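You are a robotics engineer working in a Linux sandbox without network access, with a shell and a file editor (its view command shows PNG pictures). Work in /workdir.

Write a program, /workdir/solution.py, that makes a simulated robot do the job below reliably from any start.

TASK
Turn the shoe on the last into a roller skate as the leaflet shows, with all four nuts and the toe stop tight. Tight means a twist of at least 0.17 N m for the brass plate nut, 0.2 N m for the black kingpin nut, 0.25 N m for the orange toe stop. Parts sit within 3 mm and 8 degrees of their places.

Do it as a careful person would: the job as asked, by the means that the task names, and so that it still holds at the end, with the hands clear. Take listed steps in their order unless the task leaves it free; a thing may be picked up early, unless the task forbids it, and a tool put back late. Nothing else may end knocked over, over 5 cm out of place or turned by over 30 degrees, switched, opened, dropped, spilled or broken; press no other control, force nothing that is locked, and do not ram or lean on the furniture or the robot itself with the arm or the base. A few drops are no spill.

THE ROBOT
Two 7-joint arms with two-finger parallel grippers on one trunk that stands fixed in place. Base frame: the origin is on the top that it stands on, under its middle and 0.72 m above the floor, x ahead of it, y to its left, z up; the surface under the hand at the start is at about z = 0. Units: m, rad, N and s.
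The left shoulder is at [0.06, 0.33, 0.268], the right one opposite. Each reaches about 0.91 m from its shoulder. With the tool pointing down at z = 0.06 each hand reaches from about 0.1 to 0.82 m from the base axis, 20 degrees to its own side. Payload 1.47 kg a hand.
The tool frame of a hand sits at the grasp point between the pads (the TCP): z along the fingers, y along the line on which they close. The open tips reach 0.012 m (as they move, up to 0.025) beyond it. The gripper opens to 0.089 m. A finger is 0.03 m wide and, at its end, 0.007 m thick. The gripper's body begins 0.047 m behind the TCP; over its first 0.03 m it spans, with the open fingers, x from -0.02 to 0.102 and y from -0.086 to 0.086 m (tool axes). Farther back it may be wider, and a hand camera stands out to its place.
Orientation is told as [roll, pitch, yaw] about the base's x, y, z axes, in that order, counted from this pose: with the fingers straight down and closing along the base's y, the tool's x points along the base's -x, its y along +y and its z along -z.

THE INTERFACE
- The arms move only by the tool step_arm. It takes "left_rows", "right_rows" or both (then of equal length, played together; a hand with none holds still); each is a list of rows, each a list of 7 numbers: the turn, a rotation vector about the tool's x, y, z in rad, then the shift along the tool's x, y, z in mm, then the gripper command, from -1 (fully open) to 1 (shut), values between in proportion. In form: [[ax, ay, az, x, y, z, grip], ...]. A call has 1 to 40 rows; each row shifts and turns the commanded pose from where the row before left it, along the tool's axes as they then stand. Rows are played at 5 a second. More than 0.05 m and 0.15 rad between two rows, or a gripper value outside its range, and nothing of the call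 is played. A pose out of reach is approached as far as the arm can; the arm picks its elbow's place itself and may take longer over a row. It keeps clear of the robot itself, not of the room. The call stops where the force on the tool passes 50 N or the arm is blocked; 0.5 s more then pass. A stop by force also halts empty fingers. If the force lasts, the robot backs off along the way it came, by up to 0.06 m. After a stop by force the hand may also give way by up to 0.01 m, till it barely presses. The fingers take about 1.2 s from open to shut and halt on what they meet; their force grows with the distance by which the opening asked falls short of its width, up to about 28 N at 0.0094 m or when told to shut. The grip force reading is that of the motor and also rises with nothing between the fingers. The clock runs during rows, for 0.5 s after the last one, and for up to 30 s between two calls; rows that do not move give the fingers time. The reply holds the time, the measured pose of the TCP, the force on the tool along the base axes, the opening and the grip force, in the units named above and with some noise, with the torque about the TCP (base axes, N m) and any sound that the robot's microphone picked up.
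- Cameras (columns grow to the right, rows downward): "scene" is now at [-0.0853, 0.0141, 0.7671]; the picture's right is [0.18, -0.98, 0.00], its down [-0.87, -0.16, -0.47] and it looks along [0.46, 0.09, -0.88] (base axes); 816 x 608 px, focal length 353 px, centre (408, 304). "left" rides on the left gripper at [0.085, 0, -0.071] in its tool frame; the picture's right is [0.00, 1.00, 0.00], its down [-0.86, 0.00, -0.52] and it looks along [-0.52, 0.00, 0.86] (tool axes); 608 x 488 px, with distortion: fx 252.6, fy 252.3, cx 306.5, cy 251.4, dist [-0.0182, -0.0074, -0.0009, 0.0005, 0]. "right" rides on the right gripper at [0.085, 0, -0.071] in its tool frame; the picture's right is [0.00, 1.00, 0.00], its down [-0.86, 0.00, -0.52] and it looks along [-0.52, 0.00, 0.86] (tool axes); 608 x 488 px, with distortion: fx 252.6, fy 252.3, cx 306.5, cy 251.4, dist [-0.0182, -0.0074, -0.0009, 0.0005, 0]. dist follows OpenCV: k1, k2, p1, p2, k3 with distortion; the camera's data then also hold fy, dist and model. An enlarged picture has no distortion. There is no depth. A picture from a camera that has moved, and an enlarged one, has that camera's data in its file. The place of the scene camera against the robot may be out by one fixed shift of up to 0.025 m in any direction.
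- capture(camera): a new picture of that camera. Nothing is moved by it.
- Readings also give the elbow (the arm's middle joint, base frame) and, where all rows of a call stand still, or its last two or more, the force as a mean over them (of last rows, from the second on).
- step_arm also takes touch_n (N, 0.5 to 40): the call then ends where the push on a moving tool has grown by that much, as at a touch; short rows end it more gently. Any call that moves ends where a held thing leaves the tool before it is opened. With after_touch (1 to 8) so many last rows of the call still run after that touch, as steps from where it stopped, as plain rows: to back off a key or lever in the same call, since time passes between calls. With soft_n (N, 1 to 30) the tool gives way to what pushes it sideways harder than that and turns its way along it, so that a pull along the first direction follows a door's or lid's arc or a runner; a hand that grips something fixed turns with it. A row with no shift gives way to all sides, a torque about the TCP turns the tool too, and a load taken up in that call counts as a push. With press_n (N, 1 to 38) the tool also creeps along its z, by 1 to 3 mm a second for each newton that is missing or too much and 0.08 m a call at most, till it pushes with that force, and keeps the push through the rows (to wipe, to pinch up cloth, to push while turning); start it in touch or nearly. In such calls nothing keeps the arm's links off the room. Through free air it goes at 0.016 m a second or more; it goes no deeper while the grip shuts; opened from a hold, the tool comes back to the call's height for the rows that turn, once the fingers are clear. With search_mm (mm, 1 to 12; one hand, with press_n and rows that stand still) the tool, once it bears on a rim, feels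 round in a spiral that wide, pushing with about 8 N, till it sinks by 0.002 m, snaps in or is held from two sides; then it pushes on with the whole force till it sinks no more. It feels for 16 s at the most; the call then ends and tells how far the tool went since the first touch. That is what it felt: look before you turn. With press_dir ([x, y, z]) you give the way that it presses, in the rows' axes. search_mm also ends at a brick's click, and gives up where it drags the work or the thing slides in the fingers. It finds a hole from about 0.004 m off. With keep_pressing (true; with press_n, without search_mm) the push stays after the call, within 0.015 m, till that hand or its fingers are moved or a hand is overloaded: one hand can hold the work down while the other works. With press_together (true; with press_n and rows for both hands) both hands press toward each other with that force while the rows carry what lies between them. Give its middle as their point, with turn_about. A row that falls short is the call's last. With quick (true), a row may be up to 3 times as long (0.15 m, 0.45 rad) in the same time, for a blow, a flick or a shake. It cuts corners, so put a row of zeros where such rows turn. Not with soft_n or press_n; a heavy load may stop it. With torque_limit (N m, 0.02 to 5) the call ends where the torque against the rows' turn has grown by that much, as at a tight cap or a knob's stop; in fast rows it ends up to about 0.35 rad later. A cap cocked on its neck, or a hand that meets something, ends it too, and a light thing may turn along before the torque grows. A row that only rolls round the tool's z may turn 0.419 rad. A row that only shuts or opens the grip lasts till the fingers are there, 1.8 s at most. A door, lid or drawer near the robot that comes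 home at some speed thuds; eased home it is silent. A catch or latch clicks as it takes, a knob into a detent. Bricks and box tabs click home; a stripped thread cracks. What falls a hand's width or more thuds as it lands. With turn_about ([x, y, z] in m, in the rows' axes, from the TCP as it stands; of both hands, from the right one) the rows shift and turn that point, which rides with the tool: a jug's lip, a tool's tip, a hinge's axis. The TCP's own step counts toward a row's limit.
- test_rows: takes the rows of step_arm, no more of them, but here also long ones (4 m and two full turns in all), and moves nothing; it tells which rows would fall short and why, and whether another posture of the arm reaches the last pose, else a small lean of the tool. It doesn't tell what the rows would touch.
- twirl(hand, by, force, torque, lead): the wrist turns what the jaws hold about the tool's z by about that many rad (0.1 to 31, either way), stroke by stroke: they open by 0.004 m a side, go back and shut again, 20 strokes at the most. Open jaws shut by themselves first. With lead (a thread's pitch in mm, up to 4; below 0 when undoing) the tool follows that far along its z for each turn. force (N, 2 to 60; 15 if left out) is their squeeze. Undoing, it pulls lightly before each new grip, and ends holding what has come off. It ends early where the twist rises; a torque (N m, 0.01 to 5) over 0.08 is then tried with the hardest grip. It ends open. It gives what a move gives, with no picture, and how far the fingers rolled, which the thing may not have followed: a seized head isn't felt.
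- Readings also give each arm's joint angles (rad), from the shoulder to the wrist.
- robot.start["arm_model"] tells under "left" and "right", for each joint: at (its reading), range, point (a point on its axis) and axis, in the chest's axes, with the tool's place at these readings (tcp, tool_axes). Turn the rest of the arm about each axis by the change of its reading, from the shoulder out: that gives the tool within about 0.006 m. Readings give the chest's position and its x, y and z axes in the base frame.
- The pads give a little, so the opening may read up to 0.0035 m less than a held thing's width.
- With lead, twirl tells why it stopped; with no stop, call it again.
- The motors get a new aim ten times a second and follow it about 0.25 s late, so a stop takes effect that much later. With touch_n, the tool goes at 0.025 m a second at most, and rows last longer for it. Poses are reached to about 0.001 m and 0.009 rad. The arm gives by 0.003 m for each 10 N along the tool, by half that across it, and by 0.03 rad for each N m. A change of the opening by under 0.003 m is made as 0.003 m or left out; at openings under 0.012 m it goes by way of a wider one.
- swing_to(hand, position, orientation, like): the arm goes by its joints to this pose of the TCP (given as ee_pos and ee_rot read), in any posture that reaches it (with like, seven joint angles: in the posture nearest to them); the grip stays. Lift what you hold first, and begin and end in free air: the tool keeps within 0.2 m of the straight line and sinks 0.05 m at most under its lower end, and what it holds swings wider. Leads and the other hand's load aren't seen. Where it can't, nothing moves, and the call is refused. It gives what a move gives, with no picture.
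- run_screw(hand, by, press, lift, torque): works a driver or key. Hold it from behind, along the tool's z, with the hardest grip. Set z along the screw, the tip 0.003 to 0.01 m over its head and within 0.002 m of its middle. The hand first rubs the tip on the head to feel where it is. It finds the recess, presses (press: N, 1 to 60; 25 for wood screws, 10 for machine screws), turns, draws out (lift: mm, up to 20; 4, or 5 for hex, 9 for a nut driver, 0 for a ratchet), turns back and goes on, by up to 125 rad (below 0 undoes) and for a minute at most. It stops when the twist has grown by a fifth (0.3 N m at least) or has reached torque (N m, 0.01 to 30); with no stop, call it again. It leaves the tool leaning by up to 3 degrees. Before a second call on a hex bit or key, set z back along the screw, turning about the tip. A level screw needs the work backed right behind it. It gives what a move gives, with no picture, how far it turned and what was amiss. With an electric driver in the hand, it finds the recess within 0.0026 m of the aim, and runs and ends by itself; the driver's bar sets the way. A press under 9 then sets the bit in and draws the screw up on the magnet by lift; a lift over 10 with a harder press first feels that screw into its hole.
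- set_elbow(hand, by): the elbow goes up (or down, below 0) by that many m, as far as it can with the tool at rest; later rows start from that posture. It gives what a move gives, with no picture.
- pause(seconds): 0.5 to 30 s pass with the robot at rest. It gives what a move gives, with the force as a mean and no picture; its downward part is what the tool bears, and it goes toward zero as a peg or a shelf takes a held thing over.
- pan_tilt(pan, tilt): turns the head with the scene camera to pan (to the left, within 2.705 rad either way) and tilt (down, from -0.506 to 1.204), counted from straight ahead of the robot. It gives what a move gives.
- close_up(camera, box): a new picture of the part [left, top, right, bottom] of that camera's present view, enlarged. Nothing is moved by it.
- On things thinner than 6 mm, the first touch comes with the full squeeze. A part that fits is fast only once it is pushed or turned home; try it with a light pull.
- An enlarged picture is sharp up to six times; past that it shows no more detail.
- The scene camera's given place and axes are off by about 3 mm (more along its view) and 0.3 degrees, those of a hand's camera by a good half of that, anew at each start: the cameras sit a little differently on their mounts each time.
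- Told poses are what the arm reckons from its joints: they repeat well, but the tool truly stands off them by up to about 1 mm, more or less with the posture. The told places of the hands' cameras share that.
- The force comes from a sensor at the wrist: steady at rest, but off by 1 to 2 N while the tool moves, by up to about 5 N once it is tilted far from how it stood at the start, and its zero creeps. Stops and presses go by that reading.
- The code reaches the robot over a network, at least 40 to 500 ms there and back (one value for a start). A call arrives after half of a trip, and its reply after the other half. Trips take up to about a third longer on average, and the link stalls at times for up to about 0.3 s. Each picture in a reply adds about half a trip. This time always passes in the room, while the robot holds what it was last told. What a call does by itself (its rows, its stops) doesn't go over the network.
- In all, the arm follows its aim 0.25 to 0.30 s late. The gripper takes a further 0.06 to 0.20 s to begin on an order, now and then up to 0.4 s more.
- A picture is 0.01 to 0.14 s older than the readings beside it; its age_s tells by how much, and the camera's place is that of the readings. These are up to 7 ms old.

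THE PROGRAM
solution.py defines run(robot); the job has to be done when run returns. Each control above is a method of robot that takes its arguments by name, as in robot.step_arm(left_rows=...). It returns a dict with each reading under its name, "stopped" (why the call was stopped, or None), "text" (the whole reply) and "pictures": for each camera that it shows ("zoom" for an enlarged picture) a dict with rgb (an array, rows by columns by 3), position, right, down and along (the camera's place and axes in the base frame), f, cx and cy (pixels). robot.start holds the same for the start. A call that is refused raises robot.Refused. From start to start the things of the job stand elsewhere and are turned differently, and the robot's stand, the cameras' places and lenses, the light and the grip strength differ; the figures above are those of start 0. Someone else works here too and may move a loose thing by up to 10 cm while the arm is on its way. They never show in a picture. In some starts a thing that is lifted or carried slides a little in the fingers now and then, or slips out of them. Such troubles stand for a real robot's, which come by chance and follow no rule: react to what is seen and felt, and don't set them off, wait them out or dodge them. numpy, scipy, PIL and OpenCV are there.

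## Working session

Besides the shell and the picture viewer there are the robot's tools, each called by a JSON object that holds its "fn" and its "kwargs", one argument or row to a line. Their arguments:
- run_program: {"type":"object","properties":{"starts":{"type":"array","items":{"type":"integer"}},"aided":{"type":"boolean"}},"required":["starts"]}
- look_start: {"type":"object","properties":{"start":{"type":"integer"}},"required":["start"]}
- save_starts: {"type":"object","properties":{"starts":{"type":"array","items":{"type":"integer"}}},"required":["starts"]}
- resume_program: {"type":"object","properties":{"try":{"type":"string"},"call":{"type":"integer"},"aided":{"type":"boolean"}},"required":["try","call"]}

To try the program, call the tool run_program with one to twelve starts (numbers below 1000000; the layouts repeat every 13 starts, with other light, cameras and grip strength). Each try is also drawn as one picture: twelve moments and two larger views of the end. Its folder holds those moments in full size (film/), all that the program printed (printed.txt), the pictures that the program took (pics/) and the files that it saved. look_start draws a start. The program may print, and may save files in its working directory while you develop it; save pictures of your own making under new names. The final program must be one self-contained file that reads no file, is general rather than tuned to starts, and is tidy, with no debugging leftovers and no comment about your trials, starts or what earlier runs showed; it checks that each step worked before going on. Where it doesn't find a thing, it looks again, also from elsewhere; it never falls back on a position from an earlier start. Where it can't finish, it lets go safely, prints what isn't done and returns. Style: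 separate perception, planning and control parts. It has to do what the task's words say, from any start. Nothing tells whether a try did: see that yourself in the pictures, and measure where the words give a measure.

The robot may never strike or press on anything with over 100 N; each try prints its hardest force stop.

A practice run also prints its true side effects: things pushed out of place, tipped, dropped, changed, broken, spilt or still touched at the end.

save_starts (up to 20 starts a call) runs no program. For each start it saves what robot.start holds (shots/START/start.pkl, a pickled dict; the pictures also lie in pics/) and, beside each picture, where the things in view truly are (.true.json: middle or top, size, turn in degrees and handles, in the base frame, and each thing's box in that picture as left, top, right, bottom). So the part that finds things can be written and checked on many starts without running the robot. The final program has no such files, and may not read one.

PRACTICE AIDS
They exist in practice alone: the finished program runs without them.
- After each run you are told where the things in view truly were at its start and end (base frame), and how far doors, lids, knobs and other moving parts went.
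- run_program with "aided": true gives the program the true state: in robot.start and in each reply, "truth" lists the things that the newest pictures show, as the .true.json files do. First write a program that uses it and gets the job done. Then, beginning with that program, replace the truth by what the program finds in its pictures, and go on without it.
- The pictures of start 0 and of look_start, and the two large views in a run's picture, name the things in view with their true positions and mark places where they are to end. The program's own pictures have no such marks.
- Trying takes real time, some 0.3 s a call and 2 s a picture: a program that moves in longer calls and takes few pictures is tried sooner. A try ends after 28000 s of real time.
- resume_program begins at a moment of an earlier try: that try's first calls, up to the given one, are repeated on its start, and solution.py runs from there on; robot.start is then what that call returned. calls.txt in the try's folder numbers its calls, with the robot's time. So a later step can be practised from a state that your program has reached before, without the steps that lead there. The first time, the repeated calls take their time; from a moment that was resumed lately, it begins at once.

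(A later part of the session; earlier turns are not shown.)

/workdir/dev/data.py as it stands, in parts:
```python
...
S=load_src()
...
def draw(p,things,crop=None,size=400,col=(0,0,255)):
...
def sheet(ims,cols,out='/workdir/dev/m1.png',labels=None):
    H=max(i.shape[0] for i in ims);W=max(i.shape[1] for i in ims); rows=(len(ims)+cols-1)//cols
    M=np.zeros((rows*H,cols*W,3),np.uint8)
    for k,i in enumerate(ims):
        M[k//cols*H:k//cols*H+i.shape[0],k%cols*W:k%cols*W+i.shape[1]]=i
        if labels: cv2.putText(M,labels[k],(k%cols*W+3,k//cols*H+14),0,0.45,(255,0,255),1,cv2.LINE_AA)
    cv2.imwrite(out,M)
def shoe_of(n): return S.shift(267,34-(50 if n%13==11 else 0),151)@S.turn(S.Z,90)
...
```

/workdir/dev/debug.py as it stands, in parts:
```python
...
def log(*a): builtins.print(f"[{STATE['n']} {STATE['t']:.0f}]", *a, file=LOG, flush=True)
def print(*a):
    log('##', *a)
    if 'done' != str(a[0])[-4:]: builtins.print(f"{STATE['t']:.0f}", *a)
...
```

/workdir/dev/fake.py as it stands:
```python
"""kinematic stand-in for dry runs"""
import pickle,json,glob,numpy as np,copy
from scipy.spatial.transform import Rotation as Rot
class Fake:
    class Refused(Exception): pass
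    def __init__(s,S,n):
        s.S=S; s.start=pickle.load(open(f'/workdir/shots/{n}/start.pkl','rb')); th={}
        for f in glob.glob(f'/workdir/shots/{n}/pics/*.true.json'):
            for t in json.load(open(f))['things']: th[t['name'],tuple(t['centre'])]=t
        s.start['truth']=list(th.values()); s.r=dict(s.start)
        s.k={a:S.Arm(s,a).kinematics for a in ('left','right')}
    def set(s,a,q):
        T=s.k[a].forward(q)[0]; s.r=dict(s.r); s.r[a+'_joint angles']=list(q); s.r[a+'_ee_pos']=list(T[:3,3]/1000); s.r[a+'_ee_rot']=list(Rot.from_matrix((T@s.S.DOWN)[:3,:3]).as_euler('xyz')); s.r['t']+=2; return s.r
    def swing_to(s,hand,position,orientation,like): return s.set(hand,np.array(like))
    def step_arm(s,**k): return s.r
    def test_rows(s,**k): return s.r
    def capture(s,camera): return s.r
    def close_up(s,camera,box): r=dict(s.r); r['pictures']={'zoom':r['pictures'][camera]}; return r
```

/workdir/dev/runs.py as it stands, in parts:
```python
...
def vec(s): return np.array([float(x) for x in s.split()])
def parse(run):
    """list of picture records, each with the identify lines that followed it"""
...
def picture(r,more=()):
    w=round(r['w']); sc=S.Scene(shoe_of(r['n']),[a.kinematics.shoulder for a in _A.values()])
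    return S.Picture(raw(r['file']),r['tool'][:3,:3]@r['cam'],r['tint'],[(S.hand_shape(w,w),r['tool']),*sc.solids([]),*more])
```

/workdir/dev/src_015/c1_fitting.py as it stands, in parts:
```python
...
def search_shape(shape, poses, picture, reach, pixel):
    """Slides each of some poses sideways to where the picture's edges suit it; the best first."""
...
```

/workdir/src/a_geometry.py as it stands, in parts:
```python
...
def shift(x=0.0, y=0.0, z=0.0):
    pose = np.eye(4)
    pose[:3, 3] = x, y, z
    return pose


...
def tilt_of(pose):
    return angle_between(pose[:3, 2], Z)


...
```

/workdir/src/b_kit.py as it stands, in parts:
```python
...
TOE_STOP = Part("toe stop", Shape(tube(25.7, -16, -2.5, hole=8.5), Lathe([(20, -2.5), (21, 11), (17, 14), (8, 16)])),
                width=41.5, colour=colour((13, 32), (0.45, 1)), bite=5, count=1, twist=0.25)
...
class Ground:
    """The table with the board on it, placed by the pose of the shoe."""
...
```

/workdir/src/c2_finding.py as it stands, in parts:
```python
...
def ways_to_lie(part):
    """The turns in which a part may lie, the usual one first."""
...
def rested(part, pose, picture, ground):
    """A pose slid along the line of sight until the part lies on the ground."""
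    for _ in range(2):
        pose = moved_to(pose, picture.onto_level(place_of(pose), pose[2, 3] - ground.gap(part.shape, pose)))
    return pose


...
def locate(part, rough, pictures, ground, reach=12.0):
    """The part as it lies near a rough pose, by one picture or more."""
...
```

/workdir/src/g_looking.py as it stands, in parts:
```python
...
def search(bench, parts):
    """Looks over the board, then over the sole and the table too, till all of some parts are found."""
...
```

View /workdir/dev/m1.png

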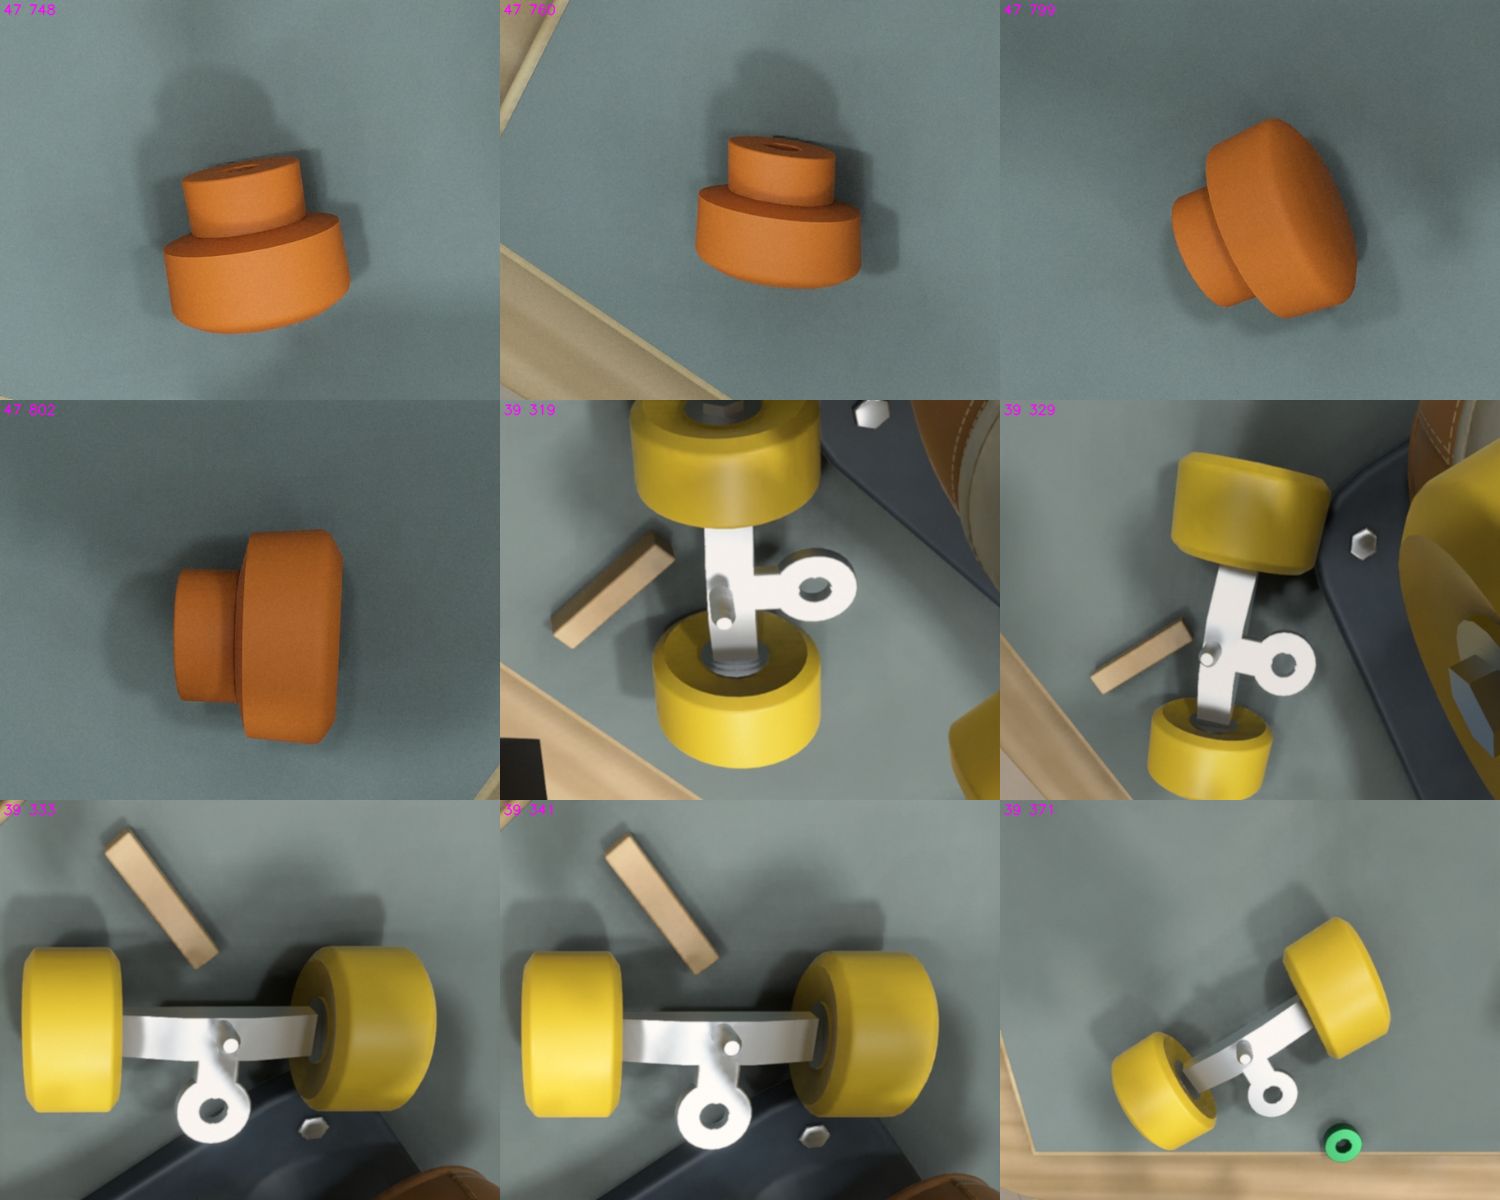

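```bash
cd /workdir/dev; cat ../src/c1_fitting.py | sed -n 1,175p; cat > t_v2.py <<'E'
from runs import *
R=parse('017_start47'); g=S.Ground(shoe_of(47)); ims=[]
for r in R:
    if r['call'] in (748,760,799,802) and not r['wide']:
        p=picture(r); at=vec(re.search(r'at \[([^\]]*)\]',r['ids'][0])[1])
        th=S.locate(S.TOE_STOP,S.shift(*at),[p],g,15)
        poses=[S.rested(S.TOE_STOP,S.shift(*at)@w,p,g) for w in S.ways_to_lie(S.TOE_STOP)]
        print(r['call'],th.place,S.tilt_of(th.pose),th.quality,[(round(S.tilt_of(f.pose)),round(f.quality,2)) for f in S.search_shape(S.TOE_STOP.shape,poses,p,15,1.2)[:6]])
        ims.append(draw(p,[(S.TOE_STOP.shape,th.pose)],1.6))
sheet(ims,4)
E
python3 t_v2.py
```

```text
# =================================================================================================
# Perception: pictures, and fitting shapes to their edges
# =================================================================================================

def sample(image, pixels):
    """The image's values at an array (rows, columns, 2) of places between its pixels."""
    return cv2.remap(image, pixels.astype(np.float32), None, cv2.INTER_LINEAR, borderMode=cv2.BORDER_REPLICATE)


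def edge_tensor(rgb, blur):
    """Per pixel, two numbers whose product with (cos 2a, sin 2a) is the squared contrast across a."""
    smooth = cv2.GaussianBlur(rgb, (0, 0), blur)
    dx, dy = (cv2.Sobel(smooth, cv2.CV_32F, *order, scale=(1 + blur) / 8) for order in ((1, 0), (0, 1)))
    return np.dstack([(dx * dx - dy * dy).sum(2), 2 * (dx * dy).sum(2)])


def doubled(tangents):
    """(cos 2a, sin 2a) for the directions a across some tangents in a plane."""
    x, y = unit(tangents).T
    return np.stack([y * y - x * x, -2 * x * y], -1)


def certainty(squared_contrast):
    """From 0 for no edge to 1 for a clear one."""
    contrast = np.sqrt(np.maximum(squared_contrast, 0))
    return contrast ** 1.5 / (contrast ** 1.5 + 30)


class Picture:
    """A picture with its camera; screens are the (shape, pose) pairs known to block the view."""

    def __init__(self, data, camera_error=np.zeros(3), tint=1.0, screens=()):
        self.rgb, self.tint = np.float32(np.asarray(data["rgb"]) * tint), tint
        self.eye = 1000 * np.array(data["position"]) + camera_error
        self.axes = np.array([data["right"], data["down"], data["along"]])
        self.focal = np.array([data["f"], data.get("fy") or data["f"]])
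        self.centre = np.array([data["cx"], data["cy"]])
        self.size = np.array(self.rgb.shape[1::-1])
        self.distortion = np.zeros(5) if data.get("dist") is None else np.array(data["dist"])
        self.screens = list(screens)

    @cached_property
    def tensor(self):
        return edge_tensor(self.rgb, np.clip(self.focal[0] / 800, 0.7, 1.5))

    def project(self, points):
        x, y, z = np.moveaxis((points - self.eye) @ self.axes.T, -1, 0)
        x, y = (np.clip(value / np.maximum(z, 1e-3), -1.8, 1.8) for value in (x, y))
        k1, k2, p1, p2, k3 = self.distortion
        r = x * x + y * y
        gain = 1 + r * (k1 + r * (k2 + r * k3))
        bent = x * gain + 2 * p1 * x * y + p2 * (r + 2 * x * x), y * gain + 2 * p2 * x * y + p1 * (r + 2 * y * y)
        return self.centre - 0.5 + self.focal * np.stack(bent, -1)

    def frames(self, points, margin=2.0):
        pixels = self.project(points)
        return ((pixels > margin) & (pixels < self.size - 1 - margin)).all(-1)

    def shows(self, points):
        return self.frames(points) & ~screened(points, self.eye, self.screens)

    def colours(self, points):
        return sample(self.rgb, self.project(points)[None])[0]

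    def onto_level(self, points, height):
        """Where the lines of sight through some points meet a level plane."""
        offsets = points - self.eye
        return self.eye + offsets * (height - self.eye[2]) / offsets[..., 2:]

    def edges_of(self, shape, pose):
        """Points and tangents of the edges that the picture shows of a shape at a pose."""
        back = inverse(pose)
        points, tangents = shape.edges(carry(back, self.eye), [(other, back @ at) for other, at in self.screens])
        squareness = length(np.cross(tangents, unit(points - carry(back, self.eye))))
        shown = self.frames(carry(pose, points)) & (np.diff(np.cumsum(squareness) // 1, prepend=0) > 0)
        return points[shown], tangents[shown]

    def edge_offsets(self, points, tangents, spread):
        """For each edge point: the direction across it, how far off the picture's edge lies that
        way, and how sure that is."""
        across = unit(np.cross(tangents, points - self.eye))
        pixels = self.project(points)
        steps = np.linspace(-3, 3, 31) * spread
        stride = self.project(points + across) - pixels
        tensor = sample(self.tensor, pixels[:, None] + steps[:, None] * stride[:, None])
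        contrast = np.einsum("ijk,ik->ij", tensor, doubled(self.project(points + tangents) - pixels))
        before, middle, after = contrast[:, :-2], contrast[:, 1:-1], contrast[:, 2:]
        peaks = (middle > before) & (middle >= after)
        offsets = steps[1:-1] + 0.1 * spread * (after - before) / np.where(peaks, 2 * middle - before - after, np.inf)
        weights = peaks * certainty(middle) * np.exp(-0.5 * (offsets / spread) ** 2)
        return across, (weights * offsets).sum(1) / (weights.sum(1) + 1e-9), weights.max(1)


@dataclass
class Fit:
    pose: np.ndarray
    quality: float          # the share of the expected edges that were seen


def fit_shape(shape, start, pictures, doubt=(10, 10, 10, 20, 20, 20), spread=1.5, prior=None):
    """Moves a shape until its edges lie on those of the pictures.

    doubt tells how far the prior pose may be out, along (mm) and about (degrees) its own axes;
    spread tells how far the start's edges may be off (mm).
    """
    prior = start if prior is None else prior
    firmness = np.diag(1 / np.r_[doubt[:3], np.radians(doubt[3:])] ** 2)
    grain = [max(0.3, 0.7 * length(place_of(start) - picture.eye) / picture.focal[0]) for picture in pictures]
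    pose, sureness = start, []
    for stage, share in enumerate(np.geomspace(1, 0.15, 12)):
        if stage % 4 == 0:
            edges = [picture.edges_of(shape, pose) for picture in pictures]
        away = inverse(prior) @ pose
        matrix, pull, sureness = firmness.copy(), -firmness @ np.r_[away[:3, 3], rotation_vector(away)], []
        for picture, (points, tangents), finest in zip(pictures, edges, grain):
            if len(points):
                width = max(share * spread, finest)
                points = carry(pose, points)
                across, offsets, sure = picture.edge_offsets(points, tangents @ pose[:3, :3].T, width)
                rows = np.hstack([across @ prior[:3, :3], np.cross(points - pose[:3, 3], across) @ prior[:3, :3]])
                weights = 0.25 * sure / width ** 2
                matrix += rows.T @ (rows * weights[:, None])
                pull += rows.T @ (weights * offsets)
                sureness.extend(sure)
        step = np.linalg.solve(matrix, pull)
        pose = prior @ moved_to(spin(step[3:]) @ away, away[:3, 3] + step[:3])
    return Fit(pose, sum(sureness) / max(len(sureness), 20))


class TopView:
    """A picture redrawn as if all that it shows lay in one level plane."""

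    def __init__(self, picture, middle, reach, pixel):
        self.pixel, count = pixel, int(reach / pixel)
        ticks = pixel * np.arange(-count, count + 1)
        self.points = middle + np.stack(np.meshgrid(ticks, ticks, [0.0]), -1)[:, :, 0]
        coarseness = pixel * picture.focal[0] / length(middle - picture.eye)
        source = cv2.GaussianBlur(picture.rgb, (0, 0), max(0.3, 0.4 * coarseness))
        self.rgb = sample(source, picture.project(self.points))
        self.shown = picture.frames(self.points)

    def cells(self, points):
        """The (column, row) under each point."""
        return np.rint((points - self.points[0, 0])[..., :2] / self.pixel).astype(int)


def search_shape(shape, poses, picture, reach, pixel):
    """Slides each of some poses sideways to where the picture's edges suit it; the best first."""
    middle = np.mean([place_of(pose) for pose in poses], axis=0)
    outlines = []
    for pose in poses:
        points, tangents = shape.edges(carry(inverse(pose), picture.eye))
        near, far = (picture.onto_level(carry(pose, p), middle[2]) for p in (points, points + tangents))
        outlines.append((near, np.argmax(doubled((far - near)[:, :2]) @ EDGE_WAYS.T, 1)))
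    extent = max(np.abs(near - middle).max() for near, _ in outlines)
    view = TopView(picture, middle, reach + extent + 3 * pixel, pixel)
    tensor = edge_tensor(view.rgb, 0.7) * view.shown[..., None]
    layers = [cv2.GaussianBlur(cv2.dilate(certainty(tensor @ way), np.ones((2, 2))), (0, 0), 0.8) for way in EDGE_WAYS]
    count, fits = int(reach / pixel), []
    for pose, (near, ways) in zip(poses, outlines):
        total = sum(layers[way][row - count:row + count + 1, column - count:column + count + 1]
                    for (column, row), way in zip(view.cells(near), ways))
        row, column = np.unravel_index(total.argmax(), total.shape)
        fits.append(Fit(shift(pixel * (column - count), pixel * (row - count)) @ pose, total.max() / len(near)))
    return sorted(fits, key=lambda fit: -fit.quality)


EDGE_WAYS = np.array([(np.cos(a), np.sin(a)) for a in np.arange(8) * np.pi / 4], np.float32)
748 [ 395.9 -295.4   31.5] 40.87540533824631 0.3475386730042479 [(0, np.float32(0.83)), (36, np.float32(0.83)), (36, np.float32(0.82)), (36, np.float32(0.82)), (36, np.float32(0.8)), (36, np.float32(0.79))]
760 [ 397.6 -293.1   27. ] 0.0 0.28358916266051903 [(0, np.float32(0.83)), (36, np.float32(0.82)), (36, np.float32(0.82)), (36, np.float32(0.82)), (36, np.float32(0.8)), (36, np.float32(0.79))]
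799 [ 397.8 -293.4   28.8] 8.695679762407002 0.3808032650835431 [(0, np.float32(0.85)), (36, np.float32(0.85)), (36, np.float32(0.84)), (36, np.float32(0.81)), (36, np.float32(0.81)), (36, np.float32(0.79))]
802 [ 398.6 -293.4   27. ] 0.0 0.22503651725676202 [(0, np.float32(0.76)), (36, np.float32(0.76)), (36, np.float32(0.74)), (36, np.float32(0.74)), (36, np.float32(0.73)), (36, np.float32(0.71))]
```

```bash
cd /workdir; grep -H "find_on_pin" runs/017_start*/log.txt | grep -v "true tilt [0-3] " | cut -c1-200 | head; echo; for s in 43 46; do grep -A22 "left the fingers" runs/017_start$s/log.txt | grep -v "capture\|close_up\|swing" | cut -c1-190|head -24; grep -B2 "left the fingers" runs/017_start$s/log.txt | cut -c1-200; done
```

```text
runs/017_start39/log.txt:[404 708] find_on_pin truck at the toe [ 0.  -0.3 19.4] [-1.1 -1.8  0.4] q 0.17 ERR [  4.  155.1  19.6] true tilt 14 yaw -96.0 cpu 0.8
runs/017_start39/log.txt:[406 714] find_on_pin truck at the toe [ 0.8 -0.   8.1] [-0.6  1.3  0.6] q 0.16 ERR [  4.3 154.3   7.9] true tilt 14 yaw -96.0 cpu 0.8
runs/017_start39/log.txt:[813 1137] find_on_pin truck at the toe [-0.3 -0.2 20.8] [ 0.5 -0.9  0.5] q 0.16 ERR [  4.2 155.3  20.9] true tilt 14 yaw -96.0 cpu 0.9
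runs/017_start39/log.txt:[815 1143] find_on_pin truck at the toe [ 0.2 -0.2 31. ] [ 1.6 -1.   0.1] q 0.15 ERR [  4.2 154.8  31. ] true tilt 14 yaw -96.0 cpu 1.0
runs/017_start39/log.txt:[1180 1531] find_on_pin truck at the toe [-0.2 -0.3 20.8] [-0.1 -1.   0.3] q 0.17 ERR [  4.1 155.2  20.9] true tilt 14 yaw -96.0 cpu 0.9
runs/017_start39/log.txt:[1182 1536] find_on_pin truck at the toe [ 0.5 -0.   8.6] [-0.4  0.6  0.6] q 0.16 ERR [  4.3 154.5   8.5] true tilt 14 yaw -96.0 cpu 0.8
runs/017_start47/log.txt:[755 1240] find_on_pin toe stop [-0.1  0.1  0.4] [-0.2  0.8  0. ] q 0.05 ERR [-127.7  460.7  151.9] true tilt 86 yaw 120.0 cpu 0.2
runs/017_start47/log.txt:[757 1245] find_on_pin toe stop [0.3 0.  0.9] [-0.1 -0.4 -0. ] q 0.04 ERR [-127.7  461.1  152.4] true tilt 86 yaw 120.0 cpu 0.2
runs/017_start47/log.txt:[809 1318] find_on_pin toe stop [-0.   0.   0.4] [-0.2  1.2 -0. ] q 0.05 ERR [-127.8  460.5  151.9] true tilt 86 yaw 120.0 cpu 0.2
runs/017_start47/log.txt:[811 1323] find_on_pin toe stop [ 0.3 -0.1  1. ] [ 0.2 -0.4 -0. ] q 0.04 ERR [-127.7  460.8  152.5] true tilt 86 yaw 120.0 cpu 0.2

[165 288] ## brass nut at the toe: the brass nut left the fingers
[166 289]   . step_ l 2  [230.5 303.8 140.1] [ -0. -15. 135.] F [-0.3  0.   0.3] Tz 0.0 w 0.0 j7 -0.42 
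[171 298] measure_plate [-0.5 -0.6  0. ] -0.17 cpu 0.4
[172 298] find_on_pin brass nut at the toe [-0.1  0.4 14.7] [-0.5 -0.1  0. ] q 0.07 ERR [ 0.7 40.6 15.5] true tilt 0 yaw -16.0 cpu 0.2
[174 301] find_on_pin brass nut at the toe [ 0.1 -0.5 -0.8] [0.6 0.1 0. ] q 0.07 ERR [-0.3 40.4  0. ] true tilt 0 yaw -16.0 cpu 0.2
[176 306] find_on_pin brass nut at the toe [-0.2 -0.4 -1.4] [ 0.5 -0.1 -0. ] q 0.12 ERR [-0.1 40.8 -0.6] true tilt 0 yaw -16.0 cpu 0.2
[179 309] identify 6 at [226.6 304.9  20. ] x1 -> None cpu 0.6
[164 287]   . step_ l 2 tou15 [230.  303.5  55.4] [  0. -15. 135.] F [-0.5  0.2  0.3] Tz 0.0 w 20.8 j7 -0.38 
[165 288]   . step_ l 3  [230.3 303.6  99.9] [  0. -15. 135.] F [-0.6  0.5  0.6] Tz -0.01 w 0.0 j7 -0.41 STOP 3 (left hand): the held thing left the tool; the commanded pose is now the 
[165 288] ## brass nut at the toe: the brass nut left the fingers
[163 281] ## brass nut at the toe: the brass nut left the fingers
[164 282]   . step_ l 2  [172.9 194.2 142.6] [  0. -20.  30.] F [-0.2 -0.1  0.3] Tz -0.04 w 0.0 j7 -0.44 
[168 289] measure_plate [-0.7 -0.   0. ] 1.26 cpu 0.3
[169 289] find_on_pin brass nut at the toe [-0.3 -0.2 -1.1] [ 0.1 -0.4 -0. ] q 0.08 ERR [-0.8 40.7 -0.3] true tilt 0 yaw 83.0 cpu 0.2
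[171 292] find_on_pin brass nut at the toe [ 0.1  0.2 -0.8] [-0.3  0.1 -0. ] q 0.08 ERR [-0.4 40.2  0. ] true tilt 0 yaw 83.0 cpu 0.2
[173 297] find_on_pin brass nut at the toe [ 0.2 -0.1  0.9] [0.1 0.3 0. ] q 0.04 ERR [-0.7 40.2  1.7] true tilt 0 yaw 83.0 cpu 0.2
[176 299] identify 6 at [174.8 197.   20. ] x1 -> brass nut [171.  193.8  17. ] tilt 0 hd 0 q 0.97 ERR [-0.  -0.2  0. ] true tilt 0 yaw -117.0 cpu 0.3
[176 299] search 13 known; missing [] cpu 1.1
--
[277 509] ## red cushion at the heel: the red cushion left the fingers
[281 516] measure_plate [-0.9  0.2  0. ] 1.31 cpu 0.3
[283 519] find_on_pin red cushion at the heel [-0.4 -0.2 -1.2] [-0.   0.3  0. ] q 0.11 ERR [-108.9 -365.2  150.2] true tilt 0 yaw 145.0 cpu 0.6
[285 524] find_on_pin red cushion at the heel [ 0.3  0.2 -0.3] [ 0.6 -0.5  0. ] q 0.12 ERR [-109.3 -364.4  151.1] true tilt 0 yaw 145.0 cpu 0.5
[288 527] identify 5 at [376.8 339.   20. ] x1 -> red cushion [377.  338.1  17. ] tilt 0 hd 0 q 0.85 ERR [-0.  -0.9  0. ] true tilt 0 yaw 145.0 cpu 0.3
[288 527] search 12 known; missing [] cpu 1.0
[291 530] identify 5 at [302.8 437.   20. ] x1 -> black nut [293.9 434.   24.8] tilt 0 hd 0 q 0.65 ERR [-164.1   21.     7.8] true tilt 0 yaw -122.0 cpu 0.3
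[292 530] identify 5 at [407.1 467.4  17. ] x1 -> red cushion [406.9 467.7  17. ] tilt 0 hd 0 q 0.79 ERR [-0.1 -0.3  0. ] true tilt 0 yaw 80.0 cpu 0.2
[162 279]   . step_ l 2 tou15 [172.9 194.8  57.2] [  0. -20.  30.] F [ 0.  -0.2  0. ] Tz -0.03 w 20.8 j7 -0.46 
[163 281]   . step_ l 3  [173.1 194.6 102.2] [  0. -20.  30.] F [-0.3  0.   0.2] Tz -0.05 w 0.0 j7 -0.45 STOP 3 (left hand): the held thing left the tool; the commanded pose is now the 
[163 281] ## brass nut at the toe: the brass nut left the fingers
--
[276 507]   . swing l 0  [286.1 459.5 319.8] [   0.    0. -161.] F [-0.4 -0.5  0.1] Tz -0.02 w 23.7 j7 -0.18 
[277 509]   . swing l 0  [373.7 322.1 303.4] [  -0.   -3. -138.] F [-0.8 -4.9 -1.4] Tz -0.04 w 0.0 j7 0.73 stopped (left hand): the held thing left the tool; the commanded pose is now the measured  he
[277 509] ## red cushion at the heel: the red cushion left the fingers
```

```bash
cd /workdir; awk '/retainer at the toe: done/{f=1} f' runs/017_start51/log.txt | grep -v "capture\|close_up\|REFUSED" | awk '/find_in_hand/{g=1} g' | cut -c1-200 | head -60
```

```text
[453 829] find_in_hand black nut was [10.4  0.  21.6] now [10.4  0.  21.7] change [ 0.1  0.  -0.1] [-0.   0.5  0. ] q 0.52 ERR [-0.2 -0.3 -0. ] true tilt 0 yaw -131.0 cpu 0.1
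[454 831]   . step_ l 2 tou7 [258.6 -23.8 242.9] [   0.   -9. -180.] F [-0.9  0.2  0. ] Tz 0.01 w 24.8 j7 0.94 
[455 832]   . step_ l 5 tou4 [259.3 -23.7 233.8] [   0.   -9. -180.] F [-0.9  0.2  0.3] Tz 0.01 w 24.8 j7 0.94 STOP 5 (left hand): touch; the c
[456 850]   . step_ l 5 pre6 [260.9 -24.  231.7] [   0.   -9. -179.] F [-14.1  -0.8   7.5] Tz 0.0 w 23.5 j7 0.94  the left tool went since the first touch: [0.0019, 0.0, -0.0019]
[457 851]   . step_ l 1 tou4 [261.1 -24.1 231.6] [   0.   -9. -179.] F [-1.   0.5  0.3] Tz 0.02 w 23.5 j7 0.94 STOP 1 (left hand): touch; the c
[458 868]   . step_ l 5 pre6 [260.7 -23.2 230.4] [  1.  -8. 178.] F [ 1.  -7.9  3.9] Tz -0.02 w 23.5 j7 0.89  the left tool went since the first touch: [-0.0003, 0.0007, -0.0013]
[458 868] ## black nut at the heel: the black nut does not come to rest where it should
[459 870]   . step_ l 2  [259.5 -20.5 266.7] [  0.  -8. 178.] F [-0.9  0.1  0. ] Tz 0.01 w 0.0 j7 0.9 STOP 2 (left hand): the held thing left the tool; the commanded pose is now the 
[459 870] ## black nut at the heel: the black nut left the fingers
[460 872]   . swing l 0  [330.8 301.9 279.1] [   0.    0. -100.] F [-0.9  0.1 -0.2] Tz 0.0 w 0.0 j7 1.5 
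[462 872] identify 2 at [286.6 429.8  20. ] x1 -> None cpu 0.0
[463 872] identify 2 at [286.6 369.8  20. ] x1 -> None cpu 0.0
[464 876]   . swing l 0  [359.7 -54.1 278.6] [  0.  -0. 140.] F [-0.9  0.4 -0.2] Tz 0.01 w 0.0 j7 0.21 
[466 878]   . swing l 0  [182.6   7.3 278.8] [ 0. -0. 80.] F [-1.   0.  -0.2] Tz 0.01 w 0.0 j7 -0.55 
[468 883]   . swing l 0  [231.9 575.7 320.2] [   0.   -0. -125.] F [-0.7  0.2 -0.3] Tz -0.01 w 0.0 j7 0.0 
[469 886]   . swing r 0  [ 421.1 -265.9  279.1] [ -0.   0. -80.] F [0.  0.3 0.5] Tz -0.01 w 20.1 j7 -1.57 
[471 888]   . swing r 0  [ 274.1 -204.7  278.9] [  0.  -0. -20.] F [-0.4  0.6  0.2] Tz 0.0 w 20.1 j7 -2.25 
[473 891]   . swing r 0  [421.7 -56.6 279.2] [  0.  -0. -80.] F [-0.2  0.4  0.3] Tz 0.0 w 20.1 j7 -1.09 
[475 895]   . swing r 0  [ 231.8 -575.6  320.3] [  0.   0. 125.] F [-0.1  0.5  0.5] Tz 0.0 w 20.1 j7 0.01 
[476 897]   . swing l 0  [419.2 454.5 278.9] [ -0.   0. 140.] F [-1.2  0.4 -0.1] Tz 0.0 w 0.0 j7 -1.03 
[478 899]   . swing l 0  [414.8 470.7 208.4] [  0.   0. 160.] F [-1.2  0.4 -0.1] Tz 0.0 w 0.0 j7 -0.73 
[480 899] identify 2 at [349.5 413.8  17.3] x1 -> black nut [349.  413.8  17.3] tilt 0 hd 0 q 0.93 ERR [-1.  -0.2  0.3] true tilt 0 yaw -87.0 cpu 0.3
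[481 899] identify 2 at [286.6 431.8  20. ] x1 -> None cpu 0.0
[482 899] identify 2 at [288.6 371.8  20. ] x1 -> None cpu 0.3
[483 904]   . swing l 0  [166.  483.8 208.4] [  0.   0. 100.] F [-1.1  0.4 -0.1] Tz 0.01 w 0.0 j7 -2.35 
[485 904] identify 2 at [349.  413.8  17.3] x1 -> black nut [348.3 413.8  17.3] tilt 0 hd 0 q 0.95 ERR [-1.7 -0.2  0.3] true tilt 0 yaw -87.0 cpu 0.3
[486 908]   . swing l 0  [231.8 276.3 209. ] [ 0.  0. 80.] F [-1.1  0.5 -0.1] Tz -0.01 w 0.0 j7 -1.43 
[488 908] identify 2 at [234.6 161.8 160. ] x1 -> None cpu 0.3
[489 912]   . swing l 0  [418.7  62.1 209.1] [  0.   0. 140.] F [-1.1  0.5 -0.1] Tz 0.01 w 0.0 j7 -0.06 
[491 912] identify 2 at [465.1 -89.   17.5] x1 -> None cpu 0.0
[492 912] identify 2 at [464.6 -84.2  20. ] x1 -> green spacer [464.5 -89.1  16. ] tilt 0 hd 0 q 0.52 ERR [-0.5 -0.1  0. ] true tilt 0 yaw 48.0 cpu 0.6
[493 912] identify 2 at [334.6   5.8  20. ] x1 -> None cpu 0.3
[494 918]   . swing l 0  [160.9 -51.3 320.4] [  0.   0. 120.] F [-1.2  0.6 -0.1] Tz 0.0 w 0.0 j7 0.25 
[495 920]   . swing l 0  [160.3 -51.  208.5] [  0.   0. 120.] F [-1.   0.3 -0.2] Tz 0.0 w 0.0 j7 0.25 
[497 920] identify 2 at [162.6 -12.2  20. ] x1 -> None cpu 0.2
[498 920] identify 2 at [182.6  45.8  20. ] x1 -> None cpu 0.3
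[499 920] identify 2 at [184.6  17.8  20. ] x1 -> None cpu 0.3
[500 920] identify 2 at [182.6  69.8  20. ] x1 -> None cpu 0.3
[501 920] identify 2 at [182.6 -14.2  20. ] x1 -> None cpu 0.3
[502 920] identify 2 at [252.6 -56.2 160. ] x1 -> None cpu 0.3
[503 920] identify 2 at [222.6 -78.2 160. ] x1 -> None cpu 0.3
[504 920] identify 2 at [220.6 -92.2 160. ] x1 -> None cpu 0.3
[505 920] identify 2 at [242.6 -90.2 160. ] x1 -> None cpu 0.0
[506 927]   . swing l 0  [159.6 -51.2 319.7] [ -0.   0. 119.] F [-1.1  0.4 -0.2] Tz -0.01 w 0.0 j7 0.24 
[507 929]   . swing l 0  [214.6  19.4 349.4] [   0.    0. -180.] F [-1.   0.1 -0.4] Tz -0.01 w 0.0 j7 1.09 
[509 929] identify 2 at [282.6 -40.2 160. ] x1 -> None cpu 0.3
[510 929] identify 2 at [282.6 107.8 160. ] x1 -> None cpu 0.3
[511 929] identify 2 at [254.6  73.8 160. ] x1 -> None cpu 0.0
[512 929] identify 2 at [290.6 -16.2 160. ] x1 -> None cpu 0.3
[513 929] identify 2 at [238.6 145.8 160. ] x1 -> None cpu 0.3
[514 929] identify 2 at [296.6  85.8 160. ] x1 -> None cpu 0.3
[515 929] identify 2 at [294.6  57.8 160. ] x1 -> None cpu 0.3
[516 929] identify 2 at [250.6  33.8 160. ] x1 -> None cpu 0.0
[517 929] identify 2 at [228.6  -8.2 160. ] x1 -> None cpu 0.0
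[518 929] identify 2 at [292.6 157.8 160. ] x1 -> None cpu 0.3
[519 929] identify 2 at [236.6  75.8 160. ] x1 -> None cpu 0.3
[520 929] identify 2 at [308.6 -12.2 160. ] x1 -> None cpu 0.3
[521 929] identify 2 at [298.6  11.8 160. ] x1 -> None cpu 0.2
[522 929] identify 2 at [250.6 -74.2 160. ] x1 -> None cpu 0.3
[523 929] identify 2 at [226.6  35.8 160. ] x1 -> None cpu 0.3
```

```bash
cd /workdir; cat > dev/t_tight.py <<'E'
import re,sys,glob
for f in sorted(glob.glob(f'/workdir/runs/{sys.argv[1]}_start*/log.txt')):
    out=[]; seq=[]
    for l in open(f):
        m=re.search(r'step_ . (\d+) tor(\S+) \[(.*?)\].* Tz (\S+) w (\S+) j7 (\S+)(.*)',l)
        if m: seq.append((float(m[2]),float(m[4]),float(m[3].split()[2]),'STOP' in m[7]))
        m=re.search(r'## (brass nut|black nut|toe stop).*done',l)
        if m and seq:
            out.append(f"{m[1][:3]} n{len(seq)} slow{sum(s[0]>0.11 for s in seq)} lim{seq[-1][0]} T{seq[-1][1]}"); seq=[]
    print(f.split('/')[3][-2:],' | '.join(out))
E
python3 dev/t_tight.py 017; grep -B7 "jaws did not get" runs/017_start45/log.txt | cut -c1-190;  grep -A14 "jaws did not get" runs/017_start45/log.txt | grep identify | cut -c1-190
```

```text
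39 bra n9 slow1 lim0.23 T-0.13 | bra n9 slow1 lim0.23 T-0.12
40 bra n9 slow1 lim0.23 T-0.05 | bra n9 slow1 lim0.23 T0.08 | bla n9 slow1 lim0.27 T-0.1 | bla n9 slow1 lim0.27 T0.03 | toe n6 slow1 lim0.34 T-0.3
41 bra n9 slow1 lim0.23 T-0.04 | bra n9 slow1 lim0.23 T-0.04 | bla n9 slow1 lim0.27 T-0.07 | bla n10 slow1 lim0.27 T-0.09
42 bra n9 slow1 lim0.23 T0.01 | bra n9 slow1 lim0.23 T-0.07 | bla n9 slow1 lim0.27 T-0.07 | bla n9 slow1 lim0.27 T-0.08 | toe n6 slow1 lim0.34 T-0.19
43 bra n9 slow1 lim0.23 T-0.12 | bra n9 slow1 lim0.23 T0.04 | bla n9 slow1 lim0.27 T-0.16 | bla n9 slow1 lim0.27 T-0.13 | toe n6 slow1 lim0.34 T-0.23
44 bra n9 slow1 lim0.23 T0.01 | bra n9 slow1 lim0.23 T0.01 | bla n9 slow1 lim0.27 T-0.07 | bla n9 slow1 lim0.27 T-0.05
45 bra n9 slow1 lim0.23 T-0.08 | bra n9 slow1 lim0.23 T-0.04 | bla n9 slow1 lim0.27 T-0.07 | bla n9 slow1 lim0.27 T-0.11 | toe n6 slow1 lim0.34 T-0.11
46 bra n9 slow1 lim0.23 T-0.1 | bra n9 slow1 lim0.23 T-0.13 | bla n9 slow1 lim0.27 T-0.09 | bla n9 slow1 lim0.27 T-0.17 | toe n6 slow1 lim0.34 T-0.12
47 bra n9 slow1 lim0.23 T0.04 | bra n9 slow1 lim0.23 T-0.02 | bla n9 slow1 lim0.27 T-0.02 | bla n9 slow1 lim0.27 T0.01
48 bra n9 slow1 lim0.23 T-0.05 | bra n9 slow1 lim0.23 T-0.04 | bla n9 slow1 lim0.27 T-0.12 | bla n9 slow1 lim0.27 T-0.11 | toe n9 slow1 lim0.34 T-0.29
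50 bra n9 slow1 lim0.23 T-0.01
51 bra n9 slow1 lim0.23 T0.0 | bra n9 slow1 lim0.23 T0.02 | bla n9 slow1 lim0.27 T-0.09 | bla n10 slow1 lim0.27 T-0.07 | toe n6 slow1 lim0.34 T-0.15
[132 174] best_grasp L brass nut c 0.0 at [385.  294.9  38.2] tilt 0 lean 0 held [ 3.   0.  21.2] op 33 cpu 0.5
[134 177]   . step_ l 2  [384.7 295.   83.1] [ 0.  0. 90.] F [ 0.1 -0.1  0.1] Tz 0.0 w 32.9 j7 -1.48 
[135 179]   . step_ l 4 tou7 [384.4 294.9  52. ] [ 0.  0. 90.] F [ 0.3 -0.1  0. ] Tz 0.01 w 32.9 j7 -1.48 
[136 181]   . step_ l 5 tou4 [384.7 294.8  38.4] [ 0.  0. 90.] F [ 0.2  0.  -0.1] Tz 0.01 w 32.9 j7 -1.47 
[137 182]   . step_ l 1  [384.7 294.8  38.4] [ 0.  0. 90.] F [ 0.3 -0.2 -0.1] Tz 0.01 w 0.0 j7 -1.47 
[138 184]   . step_ l 1  [384.7 294.8  38.3] [ 0.  0. 90.] F [ 0.1 -0.1  0. ] Tz 0.01 w 32.9 j7 -1.47 
[139 186]   . step_ l 5  [385.  294.7 124.1] [-0.  0. 90.] F [ 0.3 -0.1 -0.2] Tz 0.01 w 32.9 j7 -1.48 
[139 186] ## brass nut at the heel: the jaws did not get the brass nut
[147 197] identify 6 at [385.  291.9  17. ] x1 -> None cpu 0.5
[148 197] identify 6 at [287.9 368.1  21. ] x1 -> retainer [288.2 368.5  21. ] tilt 0 hd 0 q 0.81 ERR [ 1.2 -0.5  0. ] true tilt 0 yaw 90.0 cpu 0.5
[149 197] identify 6 at [288. 430.  21.] x1 -> retainer [288.3 430.4  21. ] tilt 0 hd 0 q 0.51 ERR [ 1.3 -0.6  0. ] true tilt 0 yaw 90.0 cpu 0.5
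```

```bash
cd /workdir; cat > dev/t_tight2.py <<'E'
import re,sys,glob
for f in sorted(glob.glob(f'/workdir/runs/{sys.argv[1]}_start*/log.txt')):
    out=[]; H=[]
    for l in open(f):
        m=re.search(r'step_ . (\d+) (tor\S+)? ?.*? Tz (\S+) w (\S+) j7 (\S+)(.*)',l)
        if m:
            H.append((float(m[3]),float(m[5])))
            if m[2] and float(m[2][3:])>0.11: out.append(f"{m[2][3:]}: free{H[-3][0]:+.2f} shut{H[-2][0]:+.2f} end{H[-1][0]:+.2f} d{abs(H[-1][1]-H[-2][1]):.2f}")
    print(f.split('/')[3][-2:],' | '.join(out))
E
python3 dev/t_tight2.py 017; grep -n -B3 -A3 "tor0.34" runs/017_start48/log.txt | cut -c1-260; grep -n "tor0.1" runs/017_start48/log.txt | tail -8 | cut -c1-200
```

```text
39 0.23: free-0.02 shut-0.03 end-0.13 d0.60 | 0.23: free-0.03 shut-0.02 end-0.12 d0.48
40 0.23: free+0.00 shut+0.01 end-0.05 d0.08 | 0.23: free+0.00 shut+0.02 end+0.08 d0.68 | 0.27: free-0.01 shut-0.03 end-0.10 d0.43 | 0.27: free-0.01 shut+0.00 end+0.03 d0.75 | 0.34: free-0.01 shut-0.03 end-0.30 d0.17
41 0.23: free+0.00 shut-0.01 end-0.04 d0.52 | 0.23: free+0.01 shut+0.02 end-0.04 d0.47 | 0.27: free+0.01 shut+0.01 end-0.07 d0.46 | 0.27: free+0.01 shut+0.00 end-0.09 d0.27
42 0.23: free+0.03 shut+0.01 end+0.01 d0.22 | 0.23: free+0.01 shut+0.02 end-0.07 d0.05 | 0.27: free+0.02 shut+0.02 end-0.07 d0.25 | 0.27: free+0.00 shut+0.01 end-0.08 d0.32 | 0.34: free+0.00 shut-0.02 end-0.19 d0.18
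43 0.23: free+0.00 shut+0.01 end-0.12 d0.21 | 0.23: free+0.00 shut+0.02 end+0.04 d0.01 | 0.27: free-0.01 shut-0.01 end-0.16 d0.21 | 0.27: free-0.01 shut+0.00 end-0.13 d0.50 | 0.34: free+0.00 shut-0.03 end-0.23 d0.12
44 0.23: free-0.01 shut-0.03 end+0.01 d0.57 | 0.23: free-0.01 shut-0.02 end+0.01 d0.50 | 0.27: free+0.00 shut+0.00 end-0.07 d0.33 | 0.27: free-0.01 shut-0.01 end-0.05 d0.43
45 0.23: free+0.00 shut+0.01 end-0.08 d0.08 | 0.23: free+0.00 shut+0.00 end-0.04 d0.72 | 0.27: free+0.00 shut-0.01 end-0.07 d0.26 | 0.27: free+0.00 shut+0.01 end-0.11 d0.70 | 0.34: free-0.03 shut-0.04 end-0.11 d0.27
46 0.23: free-0.02 shut-0.01 end-0.10 d0.17 | 0.23: free-0.01 shut-0.02 end-0.13 d0.41 | 0.27: free-0.01 shut+0.00 end-0.09 d0.31 | 0.27: free-0.01 shut+0.01 end-0.17 d0.70 | 0.34: free+0.00 shut-0.04 end-0.12 d0.26
47 0.23: free-0.01 shut-0.02 end+0.04 d0.18 | 0.23: free+0.01 shut-0.05 end-0.02 d0.08 | 0.27: free+0.02 shut+0.02 end-0.02 d0.26 | 0.27: free+0.02 shut+0.02 end+0.01 d0.30
48 0.23: free+0.01 shut+0.00 end-0.05 d0.17 | 0.23: free+0.02 shut+0.01 end-0.04 d0.58 | 0.27: free+0.02 shut+0.01 end-0.12 d0.16 | 0.27: free+0.01 shut+0.02 end-0.11 d0.31 | 0.34: free-0.01 shut-0.06 end-0.29 d0.23
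50 0.23: free+0.00 shut+0.00 end-0.01 d0.20
51 0.23: free+0.00 shut+0.00 end+0.00 d0.18 | 0.23: free-0.01 shut+0.02 end+0.02 d0.44 | 0.27: free+0.00 shut+0.00 end-0.09 d0.36 | 0.27: free+0.01 shut-0.03 end-0.07 d0.14 | 0.34: free-0.01 shut-0.04 end-0.15 d0.10
911-[733 1346]   . step_ r 1  [267.6 165.7 210.5] [   0.    1. -119.] F [0.4 0.2 0.3] Tz 0.0 w 45.9 j7 0.12  stops so far: 1
912-[734 1347]   . step_ r 2  [268.1 162.4 212.5] [   0.   -0. -119.] F [0.3 0.4 0.4] Tz -0.01 w 45.9 j7 0.12  stops so far: 1
913-[735 1349]   . step_ r 1  [266.4 163.4 213.2] [  -0.    0. -119.] F [-2.7  1.5  2.2] Tz -0.06 w 41.6 j7 0.12  stops so far: 1
914:[736 1352]   . step_ r 30 tor0.34 [266.1 163.6 213.1] [  -0.    0. -133.] F [-0.3  1.   0.7] Tz -0.29 w 41.6 j7 0.35 STOP 7 (right hand): the torque grew by the amount asked; the commanded pose is  stops so far: 1
915-[737 1354]   . step_ r 1  [266.1 163.6 213. ] [  -0.    0. -132.] F [0.5 0.2 0.3] Tz -0.01 w 46.4 j7 0.34  stops so far: 1
916-[738 1355]   . step_ r 2  [265.7 163.7 253.4] [  -0.    0. -132.] F [0.8 0.1 0.4] Tz 0.0 w 46.4 j7 0.34  stops so far: 1
917-[739 1355]   . close_up [252, 200, 374, 298]
882:[704 1271]   . step_ r 13 tor0.1 [267.7 162.9 212.2] [ -0.   0. 100.] F [0.6 2.5 1.8] Tz 0.02 w 41.3 j7 2.51  stops so far: 1
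886:[708 1281]   . step_ r 13 tor0.1 [267.6 164.4 211.9] [ -0.   0. 100.] F [1.1 5.7 1.2] Tz 0.03 w 40.8 j7 2.5  stops so far: 1
890:[712 1293]   . step_ r 13 tor0.1 [267.2 164.1 211.2] [ -0.  -0. 100.] F [0.8 5.4 0.7] Tz 0.03 w 40.8 j7 2.5  stops so far: 1
894:[716 1304]   . step_ r 13 tor0.1 [267.2 164.5 211.3] [  0.   0. 100.] F [0.4 5.1 0.7] Tz 0.01 w 41.3 j7 2.51  stops so far: 1
898:[720 1315]   . step_ r 13 tor0.1 [267.3 164.4 210.6] [  0.   0. 101.] F [-1.2  4.4  0.8] Tz 0.03 w 41.3 j7 2.5  stops so far: 1
902:[724 1325]   . step_ r 13 tor0.1 [267.3 164.1 210.4] [  0.  -0. 101.] F [0.6 5.3 0.6] Tz 0.03 w 41.6 j7 2.5  stops so far: 1
906:[728 1335]   . step_ r 13 tor0.1 [267.4 163.8 210.4] [  0.  -0. 101.] F [1.3 5.7 0.6] Tz 0.03 w 41.6 j7 2.49  stops so far: 1
910:[732 1345]   . step_ r 13 tor0.1 [267.6 165.7 210.6] [   0.    1. -119.] F [-0.4  1.3  0.5] Tz -0.11 w 41.6 j7 0.12 STOP 8 (right hand): the torque grew by the amount asked; the commanded pose is 
```

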